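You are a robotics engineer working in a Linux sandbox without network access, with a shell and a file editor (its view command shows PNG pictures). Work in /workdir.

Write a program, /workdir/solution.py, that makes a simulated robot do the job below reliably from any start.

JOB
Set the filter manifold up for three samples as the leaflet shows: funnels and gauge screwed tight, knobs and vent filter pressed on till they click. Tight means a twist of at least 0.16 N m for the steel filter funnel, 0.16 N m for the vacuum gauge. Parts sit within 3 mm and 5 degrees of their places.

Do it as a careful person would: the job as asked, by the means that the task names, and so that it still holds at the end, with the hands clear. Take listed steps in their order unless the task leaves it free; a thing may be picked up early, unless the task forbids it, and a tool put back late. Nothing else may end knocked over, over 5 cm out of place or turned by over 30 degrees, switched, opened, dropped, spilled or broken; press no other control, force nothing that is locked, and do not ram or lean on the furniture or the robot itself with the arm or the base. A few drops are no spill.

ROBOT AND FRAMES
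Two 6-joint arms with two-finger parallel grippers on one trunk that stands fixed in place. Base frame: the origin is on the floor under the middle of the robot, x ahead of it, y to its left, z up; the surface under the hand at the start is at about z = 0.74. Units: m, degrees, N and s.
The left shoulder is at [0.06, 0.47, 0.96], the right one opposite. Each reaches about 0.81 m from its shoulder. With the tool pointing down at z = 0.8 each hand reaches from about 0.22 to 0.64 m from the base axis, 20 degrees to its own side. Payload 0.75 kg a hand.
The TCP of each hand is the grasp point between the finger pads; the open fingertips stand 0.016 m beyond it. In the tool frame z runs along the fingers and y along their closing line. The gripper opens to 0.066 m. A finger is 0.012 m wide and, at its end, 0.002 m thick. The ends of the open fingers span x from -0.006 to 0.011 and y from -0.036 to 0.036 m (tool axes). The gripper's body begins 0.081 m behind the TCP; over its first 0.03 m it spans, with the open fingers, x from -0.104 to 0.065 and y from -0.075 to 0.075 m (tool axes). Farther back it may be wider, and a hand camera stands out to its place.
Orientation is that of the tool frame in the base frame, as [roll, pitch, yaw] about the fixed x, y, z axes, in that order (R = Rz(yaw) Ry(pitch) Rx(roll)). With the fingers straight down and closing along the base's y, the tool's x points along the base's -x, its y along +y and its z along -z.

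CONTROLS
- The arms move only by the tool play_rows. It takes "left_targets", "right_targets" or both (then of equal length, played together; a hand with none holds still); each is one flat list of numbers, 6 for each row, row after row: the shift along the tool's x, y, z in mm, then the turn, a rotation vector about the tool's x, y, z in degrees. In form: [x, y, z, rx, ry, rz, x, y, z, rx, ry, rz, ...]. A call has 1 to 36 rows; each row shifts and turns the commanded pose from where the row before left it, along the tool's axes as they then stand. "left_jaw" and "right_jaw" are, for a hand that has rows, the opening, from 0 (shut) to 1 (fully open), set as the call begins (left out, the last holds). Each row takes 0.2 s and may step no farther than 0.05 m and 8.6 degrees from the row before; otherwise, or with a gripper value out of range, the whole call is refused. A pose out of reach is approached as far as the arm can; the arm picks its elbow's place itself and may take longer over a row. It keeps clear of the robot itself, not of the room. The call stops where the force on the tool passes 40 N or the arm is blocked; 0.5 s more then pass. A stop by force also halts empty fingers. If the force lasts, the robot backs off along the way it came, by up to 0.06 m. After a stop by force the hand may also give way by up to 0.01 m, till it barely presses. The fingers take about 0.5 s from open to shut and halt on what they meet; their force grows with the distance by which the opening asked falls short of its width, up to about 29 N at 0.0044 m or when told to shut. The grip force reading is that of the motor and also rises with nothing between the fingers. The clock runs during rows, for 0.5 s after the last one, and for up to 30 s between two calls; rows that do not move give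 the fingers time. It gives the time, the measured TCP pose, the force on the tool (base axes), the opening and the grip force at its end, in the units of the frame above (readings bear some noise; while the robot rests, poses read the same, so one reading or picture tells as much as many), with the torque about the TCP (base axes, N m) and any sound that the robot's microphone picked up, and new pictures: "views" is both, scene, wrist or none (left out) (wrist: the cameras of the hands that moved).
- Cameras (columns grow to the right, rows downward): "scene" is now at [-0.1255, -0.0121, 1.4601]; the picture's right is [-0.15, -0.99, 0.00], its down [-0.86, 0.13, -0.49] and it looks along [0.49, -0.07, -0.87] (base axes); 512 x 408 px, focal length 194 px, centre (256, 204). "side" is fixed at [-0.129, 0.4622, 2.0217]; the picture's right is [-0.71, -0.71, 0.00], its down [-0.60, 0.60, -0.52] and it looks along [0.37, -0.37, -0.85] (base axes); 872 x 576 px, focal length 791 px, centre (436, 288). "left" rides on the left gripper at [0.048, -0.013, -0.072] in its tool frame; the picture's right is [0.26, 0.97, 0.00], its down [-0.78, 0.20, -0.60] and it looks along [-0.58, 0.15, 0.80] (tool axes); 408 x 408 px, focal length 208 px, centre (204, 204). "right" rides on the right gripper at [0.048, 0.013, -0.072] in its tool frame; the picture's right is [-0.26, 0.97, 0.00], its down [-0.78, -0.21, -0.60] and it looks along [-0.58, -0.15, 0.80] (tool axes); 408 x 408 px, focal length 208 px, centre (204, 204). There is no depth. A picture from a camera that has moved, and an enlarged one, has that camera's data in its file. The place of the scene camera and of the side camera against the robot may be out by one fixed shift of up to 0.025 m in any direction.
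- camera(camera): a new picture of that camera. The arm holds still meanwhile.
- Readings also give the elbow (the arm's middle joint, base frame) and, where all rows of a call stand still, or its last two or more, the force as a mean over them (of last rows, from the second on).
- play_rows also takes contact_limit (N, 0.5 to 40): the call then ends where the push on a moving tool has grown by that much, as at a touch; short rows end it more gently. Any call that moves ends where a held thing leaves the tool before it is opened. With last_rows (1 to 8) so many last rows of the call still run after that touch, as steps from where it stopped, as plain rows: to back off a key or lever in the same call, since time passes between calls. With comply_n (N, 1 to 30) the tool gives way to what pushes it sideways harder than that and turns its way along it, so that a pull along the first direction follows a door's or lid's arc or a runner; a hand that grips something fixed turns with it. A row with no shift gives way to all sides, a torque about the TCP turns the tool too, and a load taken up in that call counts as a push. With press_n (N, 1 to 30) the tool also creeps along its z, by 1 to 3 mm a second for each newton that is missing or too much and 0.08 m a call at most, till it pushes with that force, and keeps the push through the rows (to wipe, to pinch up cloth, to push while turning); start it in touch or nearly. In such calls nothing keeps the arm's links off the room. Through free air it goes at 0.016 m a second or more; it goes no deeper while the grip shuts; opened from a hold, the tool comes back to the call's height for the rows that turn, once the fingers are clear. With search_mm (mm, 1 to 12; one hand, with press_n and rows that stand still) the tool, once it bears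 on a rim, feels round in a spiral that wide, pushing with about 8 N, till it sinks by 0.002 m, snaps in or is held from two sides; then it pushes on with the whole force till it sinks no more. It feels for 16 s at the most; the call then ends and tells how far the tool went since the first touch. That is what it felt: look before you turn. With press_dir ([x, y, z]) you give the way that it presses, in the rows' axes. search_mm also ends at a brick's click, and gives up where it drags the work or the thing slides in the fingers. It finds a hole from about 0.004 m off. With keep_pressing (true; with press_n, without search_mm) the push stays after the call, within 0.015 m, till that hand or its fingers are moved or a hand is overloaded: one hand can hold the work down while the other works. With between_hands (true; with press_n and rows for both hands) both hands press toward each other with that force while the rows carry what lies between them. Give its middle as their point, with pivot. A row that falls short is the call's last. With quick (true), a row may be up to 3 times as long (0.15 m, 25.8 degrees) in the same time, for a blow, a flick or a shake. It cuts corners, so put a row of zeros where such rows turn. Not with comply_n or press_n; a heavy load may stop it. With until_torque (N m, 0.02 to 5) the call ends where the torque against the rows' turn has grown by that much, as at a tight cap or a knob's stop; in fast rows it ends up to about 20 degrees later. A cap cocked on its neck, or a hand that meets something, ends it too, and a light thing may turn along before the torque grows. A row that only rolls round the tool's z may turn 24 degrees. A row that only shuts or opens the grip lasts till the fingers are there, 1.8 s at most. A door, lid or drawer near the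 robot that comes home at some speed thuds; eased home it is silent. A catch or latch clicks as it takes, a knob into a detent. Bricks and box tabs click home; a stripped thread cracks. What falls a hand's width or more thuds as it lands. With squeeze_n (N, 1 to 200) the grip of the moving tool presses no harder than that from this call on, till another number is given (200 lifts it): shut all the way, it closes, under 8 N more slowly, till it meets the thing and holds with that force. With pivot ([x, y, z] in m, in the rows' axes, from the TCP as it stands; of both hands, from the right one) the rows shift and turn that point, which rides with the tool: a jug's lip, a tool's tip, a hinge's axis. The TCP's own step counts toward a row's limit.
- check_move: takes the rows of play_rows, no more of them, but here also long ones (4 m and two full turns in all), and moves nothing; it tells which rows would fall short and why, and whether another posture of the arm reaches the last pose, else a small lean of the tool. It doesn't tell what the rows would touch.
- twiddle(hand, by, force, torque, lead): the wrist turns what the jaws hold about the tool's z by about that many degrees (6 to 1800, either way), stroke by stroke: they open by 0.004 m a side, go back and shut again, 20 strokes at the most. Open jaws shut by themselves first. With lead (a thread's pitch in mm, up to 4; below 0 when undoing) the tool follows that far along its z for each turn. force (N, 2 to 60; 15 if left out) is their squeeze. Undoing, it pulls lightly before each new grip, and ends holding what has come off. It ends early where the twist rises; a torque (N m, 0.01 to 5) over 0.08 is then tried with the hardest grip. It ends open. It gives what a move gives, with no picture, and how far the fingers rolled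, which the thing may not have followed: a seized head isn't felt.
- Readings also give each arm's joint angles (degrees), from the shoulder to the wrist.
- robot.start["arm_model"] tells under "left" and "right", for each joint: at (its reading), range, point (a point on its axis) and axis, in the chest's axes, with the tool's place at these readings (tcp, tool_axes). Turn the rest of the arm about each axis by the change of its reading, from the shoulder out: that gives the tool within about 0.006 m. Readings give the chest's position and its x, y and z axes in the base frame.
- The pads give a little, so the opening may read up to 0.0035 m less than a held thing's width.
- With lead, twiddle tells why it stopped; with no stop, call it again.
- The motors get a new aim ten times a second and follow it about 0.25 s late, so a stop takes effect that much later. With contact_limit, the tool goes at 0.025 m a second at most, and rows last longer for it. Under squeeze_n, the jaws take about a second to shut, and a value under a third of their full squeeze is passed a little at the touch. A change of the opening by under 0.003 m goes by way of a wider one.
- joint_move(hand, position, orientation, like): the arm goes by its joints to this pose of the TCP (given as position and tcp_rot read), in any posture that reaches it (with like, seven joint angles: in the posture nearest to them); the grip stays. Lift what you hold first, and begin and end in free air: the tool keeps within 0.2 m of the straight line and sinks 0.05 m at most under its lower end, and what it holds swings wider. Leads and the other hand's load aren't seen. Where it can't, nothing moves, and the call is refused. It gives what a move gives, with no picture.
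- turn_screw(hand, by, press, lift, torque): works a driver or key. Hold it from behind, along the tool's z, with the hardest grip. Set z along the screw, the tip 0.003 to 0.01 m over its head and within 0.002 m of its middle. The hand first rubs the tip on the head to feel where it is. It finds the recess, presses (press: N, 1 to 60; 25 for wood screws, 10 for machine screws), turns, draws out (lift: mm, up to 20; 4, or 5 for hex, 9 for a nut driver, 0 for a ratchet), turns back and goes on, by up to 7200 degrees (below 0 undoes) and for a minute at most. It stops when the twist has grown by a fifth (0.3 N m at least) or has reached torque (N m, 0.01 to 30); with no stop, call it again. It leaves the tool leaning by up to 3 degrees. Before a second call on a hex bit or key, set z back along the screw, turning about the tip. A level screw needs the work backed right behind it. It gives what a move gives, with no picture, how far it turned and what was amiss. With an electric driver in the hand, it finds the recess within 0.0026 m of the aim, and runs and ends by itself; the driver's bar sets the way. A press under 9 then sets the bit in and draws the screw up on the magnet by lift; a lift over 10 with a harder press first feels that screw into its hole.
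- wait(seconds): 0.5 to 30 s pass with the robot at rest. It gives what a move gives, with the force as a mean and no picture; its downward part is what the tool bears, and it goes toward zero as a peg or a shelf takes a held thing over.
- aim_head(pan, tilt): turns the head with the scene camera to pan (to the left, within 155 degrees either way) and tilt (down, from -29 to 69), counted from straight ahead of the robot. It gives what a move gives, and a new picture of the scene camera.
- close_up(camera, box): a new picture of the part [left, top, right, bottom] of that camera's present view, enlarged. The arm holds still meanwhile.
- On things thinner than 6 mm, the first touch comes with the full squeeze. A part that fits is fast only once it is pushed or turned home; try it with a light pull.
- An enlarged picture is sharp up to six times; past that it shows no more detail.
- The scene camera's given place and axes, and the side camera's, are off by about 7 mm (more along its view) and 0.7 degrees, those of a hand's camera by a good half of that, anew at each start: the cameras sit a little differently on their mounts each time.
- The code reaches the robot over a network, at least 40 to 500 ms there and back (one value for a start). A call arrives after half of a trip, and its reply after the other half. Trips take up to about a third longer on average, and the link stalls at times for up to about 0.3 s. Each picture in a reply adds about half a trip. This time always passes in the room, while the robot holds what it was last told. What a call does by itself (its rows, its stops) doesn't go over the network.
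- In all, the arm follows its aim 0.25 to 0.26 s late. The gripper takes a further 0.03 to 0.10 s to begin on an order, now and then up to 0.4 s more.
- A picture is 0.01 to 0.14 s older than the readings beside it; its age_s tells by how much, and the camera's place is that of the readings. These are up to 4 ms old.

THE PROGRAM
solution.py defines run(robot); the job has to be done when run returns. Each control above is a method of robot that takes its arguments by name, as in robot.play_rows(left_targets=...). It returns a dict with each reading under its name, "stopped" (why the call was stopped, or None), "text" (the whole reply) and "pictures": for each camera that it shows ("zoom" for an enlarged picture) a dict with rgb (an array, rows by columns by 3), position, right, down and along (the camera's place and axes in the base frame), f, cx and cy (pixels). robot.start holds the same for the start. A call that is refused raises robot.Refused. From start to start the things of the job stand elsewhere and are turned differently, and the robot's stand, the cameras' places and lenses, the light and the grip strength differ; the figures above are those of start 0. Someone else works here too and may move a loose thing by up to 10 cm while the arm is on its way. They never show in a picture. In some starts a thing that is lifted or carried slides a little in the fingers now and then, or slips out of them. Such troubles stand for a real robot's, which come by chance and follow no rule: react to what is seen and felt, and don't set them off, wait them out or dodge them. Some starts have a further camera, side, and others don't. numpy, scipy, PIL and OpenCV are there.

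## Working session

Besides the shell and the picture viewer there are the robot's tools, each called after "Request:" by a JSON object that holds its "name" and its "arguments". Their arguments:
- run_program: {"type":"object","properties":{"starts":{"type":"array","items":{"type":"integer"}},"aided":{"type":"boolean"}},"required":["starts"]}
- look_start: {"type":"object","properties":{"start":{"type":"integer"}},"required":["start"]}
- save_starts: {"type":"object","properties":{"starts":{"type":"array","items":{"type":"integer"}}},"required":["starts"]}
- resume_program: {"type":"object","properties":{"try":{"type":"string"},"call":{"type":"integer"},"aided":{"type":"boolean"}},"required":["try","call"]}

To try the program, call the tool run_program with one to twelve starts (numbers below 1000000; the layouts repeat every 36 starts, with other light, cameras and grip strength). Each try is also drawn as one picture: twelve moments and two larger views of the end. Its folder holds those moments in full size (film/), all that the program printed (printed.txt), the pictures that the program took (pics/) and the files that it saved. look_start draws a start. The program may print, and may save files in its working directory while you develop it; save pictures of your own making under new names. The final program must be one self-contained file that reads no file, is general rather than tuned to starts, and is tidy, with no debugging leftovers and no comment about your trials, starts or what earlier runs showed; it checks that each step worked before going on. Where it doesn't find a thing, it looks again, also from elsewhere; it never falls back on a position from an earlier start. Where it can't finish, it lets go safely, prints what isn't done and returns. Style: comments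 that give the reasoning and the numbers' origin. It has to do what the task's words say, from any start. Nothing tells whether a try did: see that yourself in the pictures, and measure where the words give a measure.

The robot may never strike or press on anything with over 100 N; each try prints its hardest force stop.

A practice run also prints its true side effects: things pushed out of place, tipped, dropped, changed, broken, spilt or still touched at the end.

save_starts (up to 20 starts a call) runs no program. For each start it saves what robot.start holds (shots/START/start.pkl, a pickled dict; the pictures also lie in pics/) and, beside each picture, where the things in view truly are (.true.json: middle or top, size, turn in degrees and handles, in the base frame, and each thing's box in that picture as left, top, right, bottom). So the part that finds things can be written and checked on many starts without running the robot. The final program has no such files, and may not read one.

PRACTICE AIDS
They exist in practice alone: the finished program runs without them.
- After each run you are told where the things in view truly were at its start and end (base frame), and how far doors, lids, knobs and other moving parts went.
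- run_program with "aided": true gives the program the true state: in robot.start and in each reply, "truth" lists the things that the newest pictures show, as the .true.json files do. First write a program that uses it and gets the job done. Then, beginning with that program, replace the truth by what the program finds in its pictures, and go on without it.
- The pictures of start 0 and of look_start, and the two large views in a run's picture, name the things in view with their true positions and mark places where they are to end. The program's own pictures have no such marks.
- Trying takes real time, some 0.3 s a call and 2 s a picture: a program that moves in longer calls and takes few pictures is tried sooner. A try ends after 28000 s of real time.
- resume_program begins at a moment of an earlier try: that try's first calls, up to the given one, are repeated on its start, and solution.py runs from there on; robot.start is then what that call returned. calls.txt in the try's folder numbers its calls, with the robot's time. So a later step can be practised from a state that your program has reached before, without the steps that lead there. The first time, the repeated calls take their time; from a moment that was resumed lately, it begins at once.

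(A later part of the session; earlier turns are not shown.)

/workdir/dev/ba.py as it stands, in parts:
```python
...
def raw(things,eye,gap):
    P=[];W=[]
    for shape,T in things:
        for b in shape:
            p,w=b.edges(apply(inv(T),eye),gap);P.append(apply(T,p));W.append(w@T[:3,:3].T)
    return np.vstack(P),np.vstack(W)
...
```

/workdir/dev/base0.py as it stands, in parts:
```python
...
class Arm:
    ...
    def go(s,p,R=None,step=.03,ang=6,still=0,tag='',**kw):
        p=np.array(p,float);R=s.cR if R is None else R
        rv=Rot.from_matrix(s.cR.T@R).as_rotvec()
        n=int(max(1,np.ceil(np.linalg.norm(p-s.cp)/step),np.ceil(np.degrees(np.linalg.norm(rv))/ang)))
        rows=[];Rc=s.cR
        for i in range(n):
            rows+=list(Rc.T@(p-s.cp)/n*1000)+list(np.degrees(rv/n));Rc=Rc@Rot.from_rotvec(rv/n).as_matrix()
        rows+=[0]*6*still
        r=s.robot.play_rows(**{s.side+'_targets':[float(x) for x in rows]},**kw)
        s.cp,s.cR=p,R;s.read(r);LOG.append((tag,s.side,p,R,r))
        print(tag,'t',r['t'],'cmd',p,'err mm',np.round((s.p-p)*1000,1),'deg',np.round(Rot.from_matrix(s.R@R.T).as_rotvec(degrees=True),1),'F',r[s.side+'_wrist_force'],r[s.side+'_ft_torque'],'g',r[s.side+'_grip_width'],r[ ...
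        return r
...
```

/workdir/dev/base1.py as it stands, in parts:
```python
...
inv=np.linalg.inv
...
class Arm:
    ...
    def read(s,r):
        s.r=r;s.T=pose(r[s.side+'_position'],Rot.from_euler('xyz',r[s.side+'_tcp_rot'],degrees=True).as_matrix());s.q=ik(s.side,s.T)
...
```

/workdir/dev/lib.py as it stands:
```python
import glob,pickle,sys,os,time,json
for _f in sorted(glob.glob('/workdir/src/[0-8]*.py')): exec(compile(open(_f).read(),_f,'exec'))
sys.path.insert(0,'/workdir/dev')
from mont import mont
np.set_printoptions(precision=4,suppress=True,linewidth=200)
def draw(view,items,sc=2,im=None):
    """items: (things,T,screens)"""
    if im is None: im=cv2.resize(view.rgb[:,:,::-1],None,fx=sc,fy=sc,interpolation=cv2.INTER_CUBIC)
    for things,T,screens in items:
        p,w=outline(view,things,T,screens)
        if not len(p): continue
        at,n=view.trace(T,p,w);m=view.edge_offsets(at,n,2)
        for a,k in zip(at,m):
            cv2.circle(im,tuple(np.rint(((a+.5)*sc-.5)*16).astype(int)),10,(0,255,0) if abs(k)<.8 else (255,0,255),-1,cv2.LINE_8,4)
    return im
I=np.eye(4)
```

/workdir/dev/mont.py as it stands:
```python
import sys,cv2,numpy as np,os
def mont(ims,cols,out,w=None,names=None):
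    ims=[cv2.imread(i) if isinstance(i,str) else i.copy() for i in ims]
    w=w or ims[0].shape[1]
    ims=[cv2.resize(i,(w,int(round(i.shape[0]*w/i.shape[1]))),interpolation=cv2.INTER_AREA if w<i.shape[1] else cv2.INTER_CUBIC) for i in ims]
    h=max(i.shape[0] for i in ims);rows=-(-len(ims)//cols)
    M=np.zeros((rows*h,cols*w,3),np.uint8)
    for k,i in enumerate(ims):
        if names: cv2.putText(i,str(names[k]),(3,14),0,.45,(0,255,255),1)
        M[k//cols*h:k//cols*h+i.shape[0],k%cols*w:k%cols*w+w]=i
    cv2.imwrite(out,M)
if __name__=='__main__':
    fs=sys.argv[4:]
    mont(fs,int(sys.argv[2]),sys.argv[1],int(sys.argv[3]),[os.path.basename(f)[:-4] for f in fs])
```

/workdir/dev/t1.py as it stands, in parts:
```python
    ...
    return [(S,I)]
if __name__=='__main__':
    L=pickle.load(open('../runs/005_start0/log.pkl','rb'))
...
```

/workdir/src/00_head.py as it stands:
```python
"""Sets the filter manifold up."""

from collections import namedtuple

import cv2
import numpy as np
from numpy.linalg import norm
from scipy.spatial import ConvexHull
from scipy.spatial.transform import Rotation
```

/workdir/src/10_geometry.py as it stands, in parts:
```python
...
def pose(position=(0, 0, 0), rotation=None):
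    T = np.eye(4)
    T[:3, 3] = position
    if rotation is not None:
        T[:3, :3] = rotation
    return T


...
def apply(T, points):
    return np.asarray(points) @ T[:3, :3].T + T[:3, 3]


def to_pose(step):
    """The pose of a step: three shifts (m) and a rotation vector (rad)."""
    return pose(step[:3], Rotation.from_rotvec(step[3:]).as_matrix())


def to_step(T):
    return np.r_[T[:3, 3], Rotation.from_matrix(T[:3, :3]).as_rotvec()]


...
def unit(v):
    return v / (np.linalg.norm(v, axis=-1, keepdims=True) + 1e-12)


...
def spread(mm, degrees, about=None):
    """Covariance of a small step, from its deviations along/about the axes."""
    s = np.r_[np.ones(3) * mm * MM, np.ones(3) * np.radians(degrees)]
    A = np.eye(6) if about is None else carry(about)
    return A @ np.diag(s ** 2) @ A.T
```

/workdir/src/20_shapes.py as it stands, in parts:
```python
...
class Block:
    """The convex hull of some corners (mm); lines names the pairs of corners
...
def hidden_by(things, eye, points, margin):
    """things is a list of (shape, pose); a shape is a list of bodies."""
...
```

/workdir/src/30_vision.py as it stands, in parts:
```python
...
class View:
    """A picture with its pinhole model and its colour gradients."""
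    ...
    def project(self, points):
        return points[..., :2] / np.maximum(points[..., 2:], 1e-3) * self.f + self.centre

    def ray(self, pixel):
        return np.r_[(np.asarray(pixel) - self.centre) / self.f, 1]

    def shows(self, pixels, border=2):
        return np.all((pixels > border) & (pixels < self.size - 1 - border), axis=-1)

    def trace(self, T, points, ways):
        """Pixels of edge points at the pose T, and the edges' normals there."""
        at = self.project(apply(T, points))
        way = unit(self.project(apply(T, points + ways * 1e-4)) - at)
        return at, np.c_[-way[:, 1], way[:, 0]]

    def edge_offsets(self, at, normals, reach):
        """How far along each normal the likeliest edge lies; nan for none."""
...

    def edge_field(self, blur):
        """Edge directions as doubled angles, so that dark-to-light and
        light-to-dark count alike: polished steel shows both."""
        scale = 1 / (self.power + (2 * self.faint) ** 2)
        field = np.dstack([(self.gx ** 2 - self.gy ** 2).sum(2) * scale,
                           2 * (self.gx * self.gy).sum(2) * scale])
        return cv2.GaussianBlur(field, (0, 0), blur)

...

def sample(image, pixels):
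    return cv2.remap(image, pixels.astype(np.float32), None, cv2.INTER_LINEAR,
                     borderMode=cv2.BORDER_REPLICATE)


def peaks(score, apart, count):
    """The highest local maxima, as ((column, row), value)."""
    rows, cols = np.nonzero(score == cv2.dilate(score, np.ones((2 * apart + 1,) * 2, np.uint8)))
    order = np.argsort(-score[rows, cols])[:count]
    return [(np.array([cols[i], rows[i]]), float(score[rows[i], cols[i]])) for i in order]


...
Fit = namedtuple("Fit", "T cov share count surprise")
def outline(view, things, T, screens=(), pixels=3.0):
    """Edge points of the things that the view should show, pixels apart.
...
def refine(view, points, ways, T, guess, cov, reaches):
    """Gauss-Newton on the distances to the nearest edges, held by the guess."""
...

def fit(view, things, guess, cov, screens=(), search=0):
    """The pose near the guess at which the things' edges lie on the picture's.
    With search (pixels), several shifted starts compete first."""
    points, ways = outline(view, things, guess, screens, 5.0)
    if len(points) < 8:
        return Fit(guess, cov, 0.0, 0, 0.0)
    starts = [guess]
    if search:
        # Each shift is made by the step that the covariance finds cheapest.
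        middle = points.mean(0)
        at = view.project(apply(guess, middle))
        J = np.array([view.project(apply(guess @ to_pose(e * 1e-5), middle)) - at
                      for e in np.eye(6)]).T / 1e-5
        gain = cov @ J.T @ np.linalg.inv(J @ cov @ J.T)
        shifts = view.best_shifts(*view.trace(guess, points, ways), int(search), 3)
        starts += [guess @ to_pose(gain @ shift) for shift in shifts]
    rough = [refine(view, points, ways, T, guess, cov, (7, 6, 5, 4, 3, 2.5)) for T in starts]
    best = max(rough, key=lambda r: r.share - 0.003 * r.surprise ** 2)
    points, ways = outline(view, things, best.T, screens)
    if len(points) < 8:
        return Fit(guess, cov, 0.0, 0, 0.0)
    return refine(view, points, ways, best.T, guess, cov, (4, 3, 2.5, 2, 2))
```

View /workdir/v/a.png

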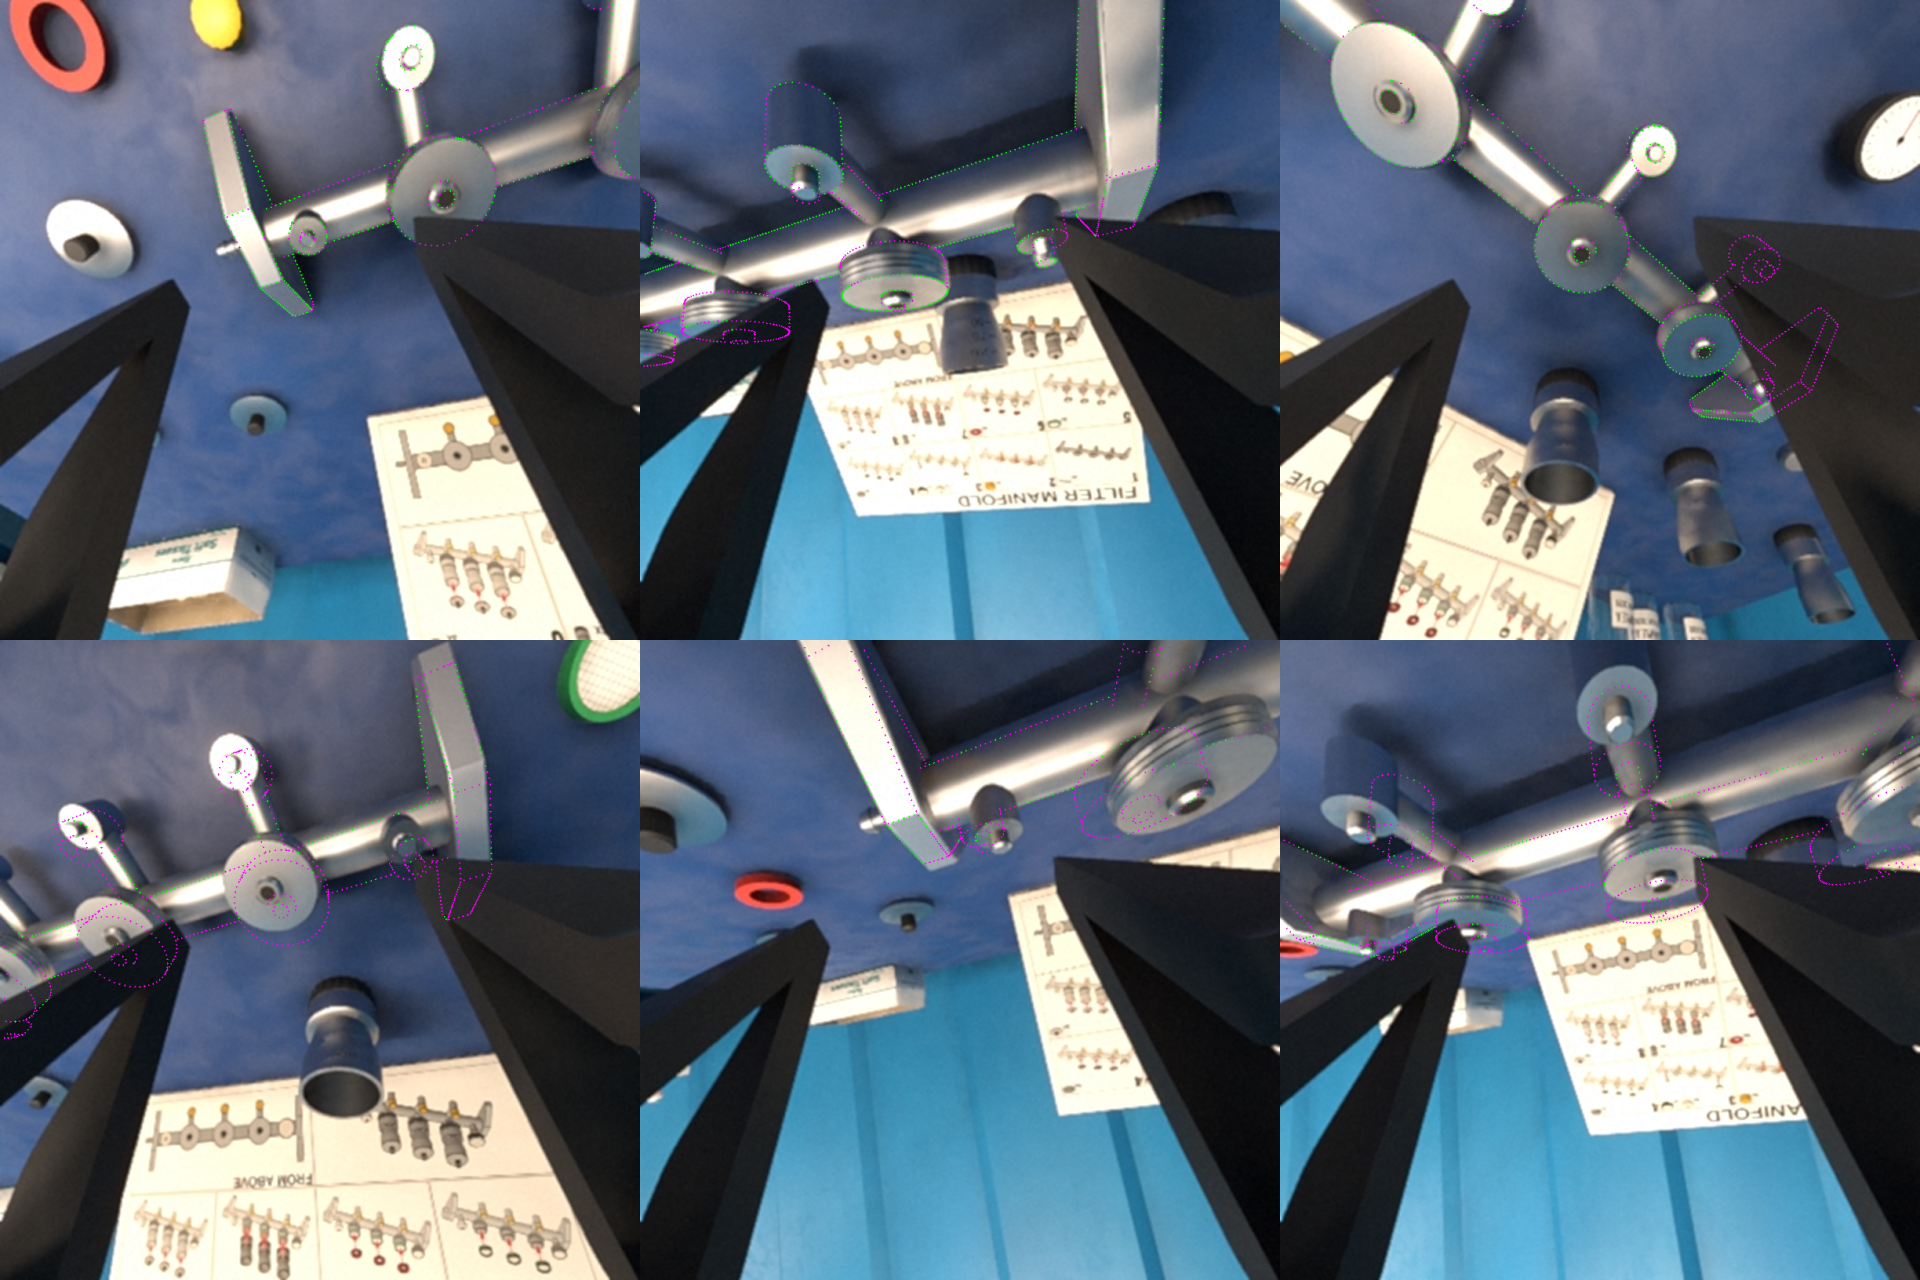

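View /workdir/v/b.png

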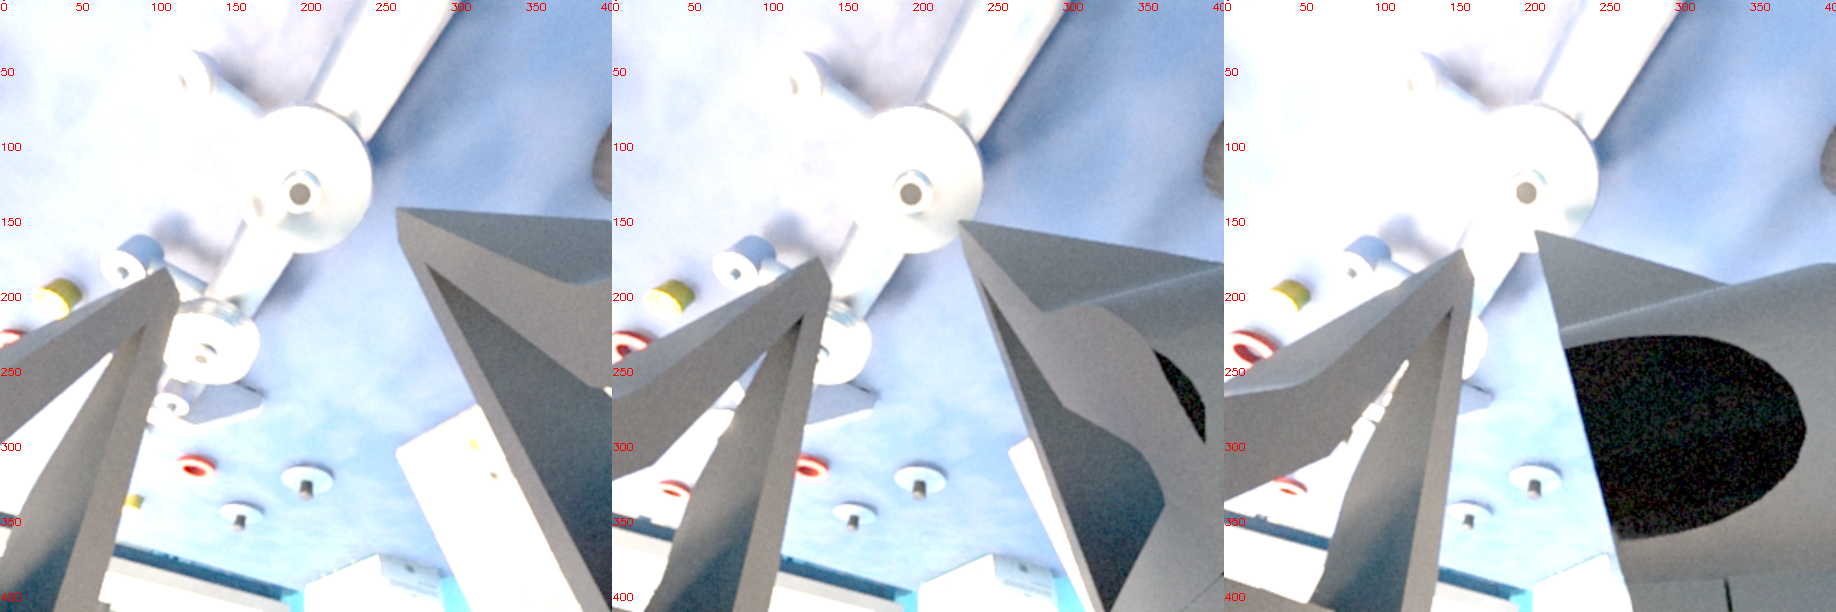

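```bash
cd /workdir/dev; python3 - <<'E'
import re
s=open('../src/30_vision.py').read()
a=s.index('    def edge_field');b=s.index('def sample(')
s=s[:a]+'''    @cached_property
    def field(self):
        """Edge directions as doubled angles, so that dark-to-light and
        light-to-dark count alike: polished steel shows both."""
        scale = 1 / (self.power + (2 * self.faint) ** 2)
        field = np.dstack([(self.gx ** 2 - self.gy ** 2).sum(2) * scale,
                           2 * (self.gx * self.gy).sum(2) * scale])
        # Less its surroundings: the broad sheen along a tube is no edge.
        return cv2.GaussianBlur(field, (0, 0), 1.2) - 0.8 * cv2.GaussianBlur(field, (0, 0), 5)

    def shift_scores(self, at, normals, reach):
        """How well the points lie on like edges, for each shift within reach."""
        pad = cv2.split(cv2.copyMakeBorder(self.field, *[reach] * 4, cv2.BORDER_CONSTANT))
        n = 2 * reach + 1
        score = np.zeros((n, n), np.float32)
        inside = self.shows(at)
        for (u, v), (x, y) in zip(np.rint(at[inside]).astype(int), normals[inside].tolist()):
            score += pad[0][v:v + n, u:u + n] * (x * x - y * y)
            score += pad[1][v:v + n, u:u + n] * (2 * x * y)
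        return score / len(at)


'''+s[b:]
a=s.index('def fit(')
s=s[:a]+'''def fit(view, things, guess, cov, screens=(), tries=0):
    """The pose near the guess at which the things' edges lie on the picture's.
    With tries, so many poses drawn from the covariance are slid over the picture
    first, and the best of them compete."""
    nothing = Fit(guess, cov, 0.0, 0, 0.0)
    points, ways = outline(view, things, guess, screens, 5.0)
    if len(points) < 8:
        return nothing
    starts = [guess]
    if tries:
        middle = points.mean(0)
        at = view.project(apply(guess, middle))
        J = np.array([view.project(apply(guess @ to_pose(e * 1e-5), middle)) - at
                      for e in np.eye(6)]).T / 1e-5
        scatter = J @ cov @ J.T
        reach = int(np.clip(3 * np.sqrt(scatter.diagonal().max()), 6, 60))
        # A shift in the picture is made by the step that the covariance finds cheapest.
        gain = cov @ J.T @ np.linalg.inv(scatter)
        draws = np.random.default_rng(0).standard_normal((tries, 6)) @ np.linalg.cholesky(cov).T
        draws[0] = 0
        slid = []
        for step in draws - draws @ (gain @ J).T:
            score = view.shift_scores(*view.trace(guess @ to_pose(step), points, ways), reach)
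            slid += [(value, guess @ to_pose(step + gain @ (spot - reach)))
                     for spot, value in peaks(score, 4, 2)]
        starts += [T for _, T in sorted(slid, key=lambda s: -s[0])[:2 + tries // 6]]
    rough = [refine(view, points, ways, T, guess, cov, (6, 5, 4, 3, 2.5)) for T in starts]
    best = max(rough, key=lambda r: r.share - 0.002 * r.surprise ** 2)
    points, ways = outline(view, things, best.T, screens)
    if len(points) < 8:
        return nothing
    return refine(view, points, ways, best.T, guess, cov, (4, 3, 2.5, 2, 2))


'''
open('../src/30_vision.py','w').write(s)
s=open('../src/00_head.py').read().replace('from collections import namedtuple\n','from collections import namedtuple\nfrom functools import cached_property\n');open('../src/00_head.py','w').write(s)
s=open('lib.py').read();open('lib.py','w').write("import os\nos.environ['OMP_NUM_THREADS']=os.environ['OPENBLAS_NUM_THREADS']='1'\n"+s+'''
def tcp(r,side): return pose(r[side+'_position'],Rotation.from_euler('xyz',r[side+'_tcp_rot'],degrees=True).as_matrix())
U=np.array([1e3,1e3,1e3,57.3,57.3,57.3])
''')
E
cat > t3.py <<'E'
from lib import *
for side in ('left','right'):
    S=[]
    for s in range(18):
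        d=pickle.load(open(f'../shots/{s}/start.pkl','rb'));S.append(to_step(inv(tcp(d,side))@View(d['pictures'][side]).told))
    S=np.array(S);print(side,S.mean(0)*U,S.std(0)*U);C=to_pose(S.mean(0));print(C, Rotation.from_matrix(C[:3,:3]).as_euler('ZYZ',degrees=True))
v=View(d['pictures']['right'])
def tri(obs):
    M=np.zeros((3,3));b=np.zeros(3)
    for uv,y in obs:
        dd=unit(C[:3,:3]@v.ray(uv));P=np.eye(3)-np.outer(dd,dd);M+=P;b+=P@(C[:3,3]-Y*y)
    return np.linalg.solve(M,b)*1e3
print(tri([((264,139),.033),((231,148),.02),((207,154),.01)]))
print(tri([((113,179),-.033),((140,171),-.02),((163,166),-.01)]))
print(tri([((121,196),-.033),((146,190),-.02),((166,185),-.01)]))
def onplane(uv,y):
    dd=C[:3,:3]@v.ray(uv);return (C[:3,3]+dd*(y-C[1,3])/dd[1])*1e3
for uv,y in (((265,162),.033),((408,400),.033),((121,196),-.033),((68,408),-.033),((113,408),-.02),((152,408),-.01),((323,408),.02),((99,214),-.033),((0,385),-.033),((283,176),.033),((405,260),.033)): print(uv,onplane(uv,y))
print(tri([((390,190),.033),((287,208),.02)]))
ims=[]
for s in range(0,12):
    d=pickle.load(open(f'../shots/{s}/start.pkl','rb'));ims.append(d['pictures']['right' if s%2 else 'left']['rgb'][:,:,::-1].copy())
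mont(ims,6,'../v/a.png',300)
E
python3 t3.py
```

```text
left [ 48.3525 -12.7135 -72.5062 -31.1596 -23.9888  72.4401] [0.4081 0.478  0.1562 0.0611 0.0483 0.0468]
[[ 0.256  -0.7757 -0.5769  0.0484]
 [ 0.9667  0.2054  0.1527 -0.0127]
 [ 0.0001 -0.5968  0.8024 -0.0725]
 [ 0.      0.      0.      1.    ]] [165.1749  36.6386 -90.0081]
right [ 48.2164  12.9383 -71.6397 -25.6914 -33.3669 100.8041] [0.6109 0.5792 0.2306 0.0686 0.0445 0.048 ]
[[-0.256  -0.7757 -0.5769  0.0482]
 [ 0.9667 -0.2055 -0.1527  0.0129]
 [-0.0001 -0.5967  0.8024 -0.0716]
 [ 0.      0.      0.      1.    ]] [-165.1781   36.6354  -89.9879]
[14.6537 -4.5291  8.4517]
[14.9229 -3.2203  6.5709]
[ 3.6532 -6.7425 10.6129]
(265, 162) [-9.3456 33.     34.8566]
(408, 400) [ -3.7358  33.     -63.655 ]
(121, 196) [  9.2674 -33.       0.058 ]
(68, 408) [ -6.5464 -33.     -61.4978]
(113, 408) [ -3.9895 -20.     -62.4081]
(152, 408) [ -1.0802 -10.     -63.251 ]
(323, 408) [ -4.2037  20.     -63.985 ]
(99, 214) [ 13.6358 -33.     -16.8567]
(0, 385) [ 12.1131 -33.     -61.4522]
(283, 176) [ 1.0254 33.      1.0363]
(405, 260) [ 19.6377  33.     -53.9471]
[ 27.803   -0.3497 -48.707 ]
```

View /workdir/v/a.png

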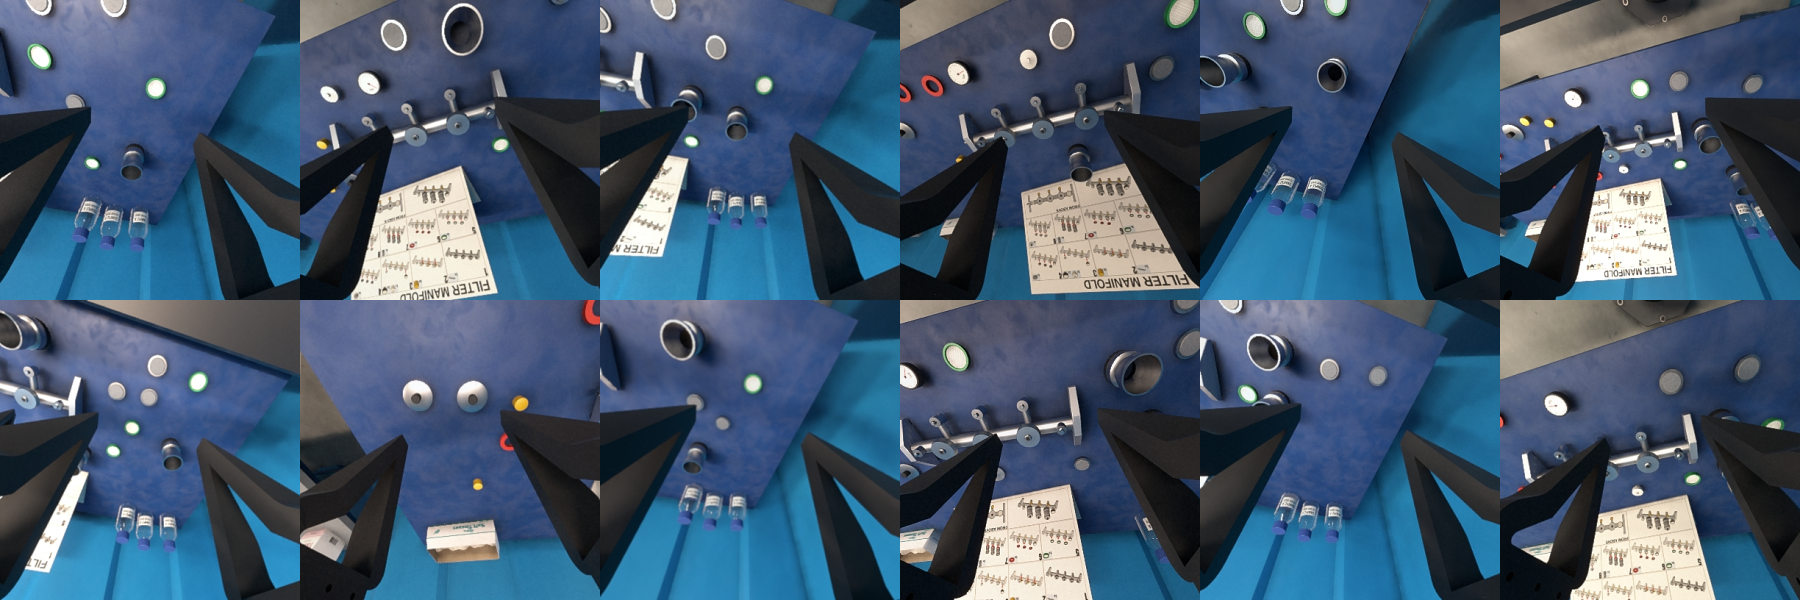

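```bash
cd /workdir/dev; cat > t4.py <<'E'
from lib import *
from ba import raw
F0=dict(ax=6,bx=-6,cx=5.5,t=2,dx=-7,ex=25,ey=15,fx=22,g0=0,dy=0,az=16)
def fingers(p,w):
    g=type('o',(),p);S=[]
    for s in (1,-1):
        c=np.array([(g.ax,0,g.az),(g.bx,0,16),(g.cx,g.t,g.az),(g.dx,g.dy,-55),(g.ex,g.ey,-40),(g.fx,g.dy*56/71,-40),(g.dx,20,-55)],float)
        c[:,1]=s*(c[:,1]+w*500+g.g0)
        S.append(Block(c,[(0,1),(1,3),(2,4),(0,5)]))
    return [(S,I)]
def mount(side):
    s=1 if side=='left' else -1
    return pose([.0483,-s*.0128,-.072],Rotation.from_euler('ZYZ',[s*165.18,36.64,-90],degrees=True).as_matrix())
if __name__=='__main__':
  cams=[]
  for side in ('right','left'):
    for s in range(18):
        d=pickle.load(open(f'../shots/{s}/start.pkl','rb'))
        c=dict(side=side,s=s,G=inv(mount(side)),cov=spread(3,.3,mount(side)),views=[(View(d['pictures'][side]),d[side+'_grip_width'])])
        if s in (0,2,3):
            for l in pickle.load(open(f'../runs/004_start{s}/log.pkl','rb')):
                if l[0]=='jaw' and l[1]==side and l[-1][side+'_grip_width']>.02: c['views'].append((View(l[-1]['pictures'][side]),l[-1][side+'_grip_width']))
        cams.append(c)
  p=dict(F0);free=list(p)
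  for rnd in range(4):
    for c in cams:
        v,w=c['views'][0];f=fit(v,fingers(p,w),c['G'],c['cov']*(4 if rnd==0 else 1),tries=24);c['T']=f.T;c['sh']=f.share
    print(np.round([c['sh'] for c in cams],2))
    for reach in ((8,6,4,3) if rnd<3 else (3,2,2,2)):
        H=np.eye(len(free))*.1;b=np.zeros(len(free))
        for c in cams:
            JP=[];JC=[];Ms=[];T=c['T'];eye=inv(T)[:3,3]
            for v,w in c['views']:
                base=fingers(p,w);gap=.0010371
                P,W=raw(base,eye,gap);at,n=v.trace(T,P,W);k=v.shows(at)&~hidden_by(base,eye,P,-.00015)
                m=np.full(len(P),np.nan);m[k]=v.edge_offsets(at[k],n[k],reach);k=np.isfinite(m)
                JP.append(np.array([((v.project(apply(T,raw(fingers({**p,q:p[q]+1e-5},w),eye,gap)[0][k]))-at[k])*n[k]).sum(1)/1e-5 for q in free]).T)
                JC.append(np.array([((v.project(apply(T@to_pose(e*1e-6),P[k]))-at[k])*n[k]).sum(1)/1e-6 for e in np.eye(6)]).T);Ms.append(m[k])
            Jp,Jc,m=np.vstack(JP),np.vstack(JC),np.concatenate(Ms);w=2/(1+(m/(.6*reach))**2)**2
            hold=np.linalg.inv(c['cov']);off=to_step(inv(c['G'])@T)
            A=Jc.T@(Jc*w[:,None])+hold;B=Jc.T@(Jp*w[:,None]);a=Jc.T@(w*m)-hold@off
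            H+=Jp.T@(Jp*w[:,None])-B.T@np.linalg.solve(A,B);b+=Jp.T@(w*m)-B.T@np.linalg.solve(A,a);c['lin']=(A,B,a)
        d=np.linalg.solve(H,b)
        for c in cams:
            A,B,a=c['lin'];c['T']=c['T']@to_pose(np.linalg.solve(A,a-B@d))
        for k,x in zip(free,d):p[k]+=x
    print({k:round(float(x),2) for k,x in p.items()})
  E=np.array([np.r_[inv(c['T'])[:3,3]-inv(c['G'])[:3,3],to_step(inv(c['T'])@c['G'])[3:]]*U for c in cams])
  print(E[:4],E[:18].mean(0),E[18:].mean(0),E.std(0),abs(E).max(0))
  pickle.dump(p,open('fing.pkl','wb'))
  mont([draw(v,[(fingers(p,w),cams[i]['T'],[])]) for i in (0,20) for v,w in cams[i]['views'][1:]],3,'../v/a.png',600)
E
time python3 t4.py
```

```text
[0.47 0.45 0.48 0.55 0.55 0.5  0.48 0.54 0.52 0.53 0.53 0.6  0.55 0.51 0.51 0.55 0.47 0.54 0.46 0.53 0.55 0.44 0.45 0.52 0.53 0.43 0.45 0.55 0.48 0.5  0.51 0.43 0.54 0.41 0.49 0.53]
{'ax': 8.76, 'bx': -3.0, 'cx': 7.15, 't': 2.88, 'dx': -7.79, 'ex': 22.18, 'ey': 19.93, 'fx': 22.45, 'g0': 0.68, 'dy': -0.2, 'az': 16.39}
[0.5  0.47 0.51 0.59 0.52 0.48 0.58 0.6  0.59 0.6  0.53 0.65 0.56 0.58 0.5  0.64 0.51 0.58 0.59 0.6  0.43 0.55 0.57 0.59 0.59 0.61 0.58 0.47 0.63 0.54 0.53 0.6  0.62 0.52 0.59 0.57]
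{'ax': 9.29, 'bx': -1.28, 'cx': 5.69, 't': 5.88, 'dx': -16.72, 'ex': 22.28, 'ey': 21.82, 'fx': 21.8, 'g0': 0.24, 'dy': 2.56, 'az': 16.4}
[0.62 0.71 0.69 0.71 0.33 0.62 0.75 0.8  0.78 0.73 0.68 0.83 0.69 0.72 0.62 0.84 0.59 0.75 0.74 0.79 0.66 0.73 0.77 0.78 0.78 0.83 0.73 0.62 0.8  0.77 0.7  0.8  0.78 0.55 0.81 0.73]
{'ax': 9.19, 'bx': -0.97, 'cx': 8.8, 't': 2.13, 'dx': -26.08, 'ex': 20.3, 'ey': 25.88, 'fx': 20.0, 'g0': 0.19, 'dy': 6.86, 'az': 16.24}
[0.83 0.86 0.76 0.84 0.85 0.81 0.82 0.85 0.92 0.84 0.85 0.84 0.89 0.87 0.79 0.94 0.79 0.81 0.94 0.94 0.83 0.85 0.93 0.91 0.93 0.91 0.96 0.84 0.94 0.9  0.9  0.92 0.92 0.83 0.9  0.92]
{'ax': 9.14, 'bx': -0.91, 'cx': 8.86, 't': 2.17, 'dx': -25.96, 'ex': 20.46, 'ey': 25.52, 'fx': 20.09, 'g0': 0.23, 'dy': 6.8, 'az': 16.25}
[[-6.0026  5.7255  8.1067  0.1847 -0.0662  0.2056]
 [-5.3972  3.9886  2.0681  0.0881 -0.5353  0.1731]
 [ 2.6302 -2.2602 -0.4474  0.0909  0.2852 -0.1556]
 [ 3.5789 -1.4129  0.0206 -0.2454  0.426   0.386 ]] [ 0.2846 -0.3055  0.1488  0.0174  0.1272  0.1012] [-0.2917  1.4946  0.349   0.0512  0.0851  0.016 ] [3.4786 2.4907 3.4359 0.1955 0.2442 0.2316] [8.3657 5.7255 8.1067 0.5168 0.6595 0.6206]
real	0m32.454s
user	0m29.697s
sys	0m1.934s
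```

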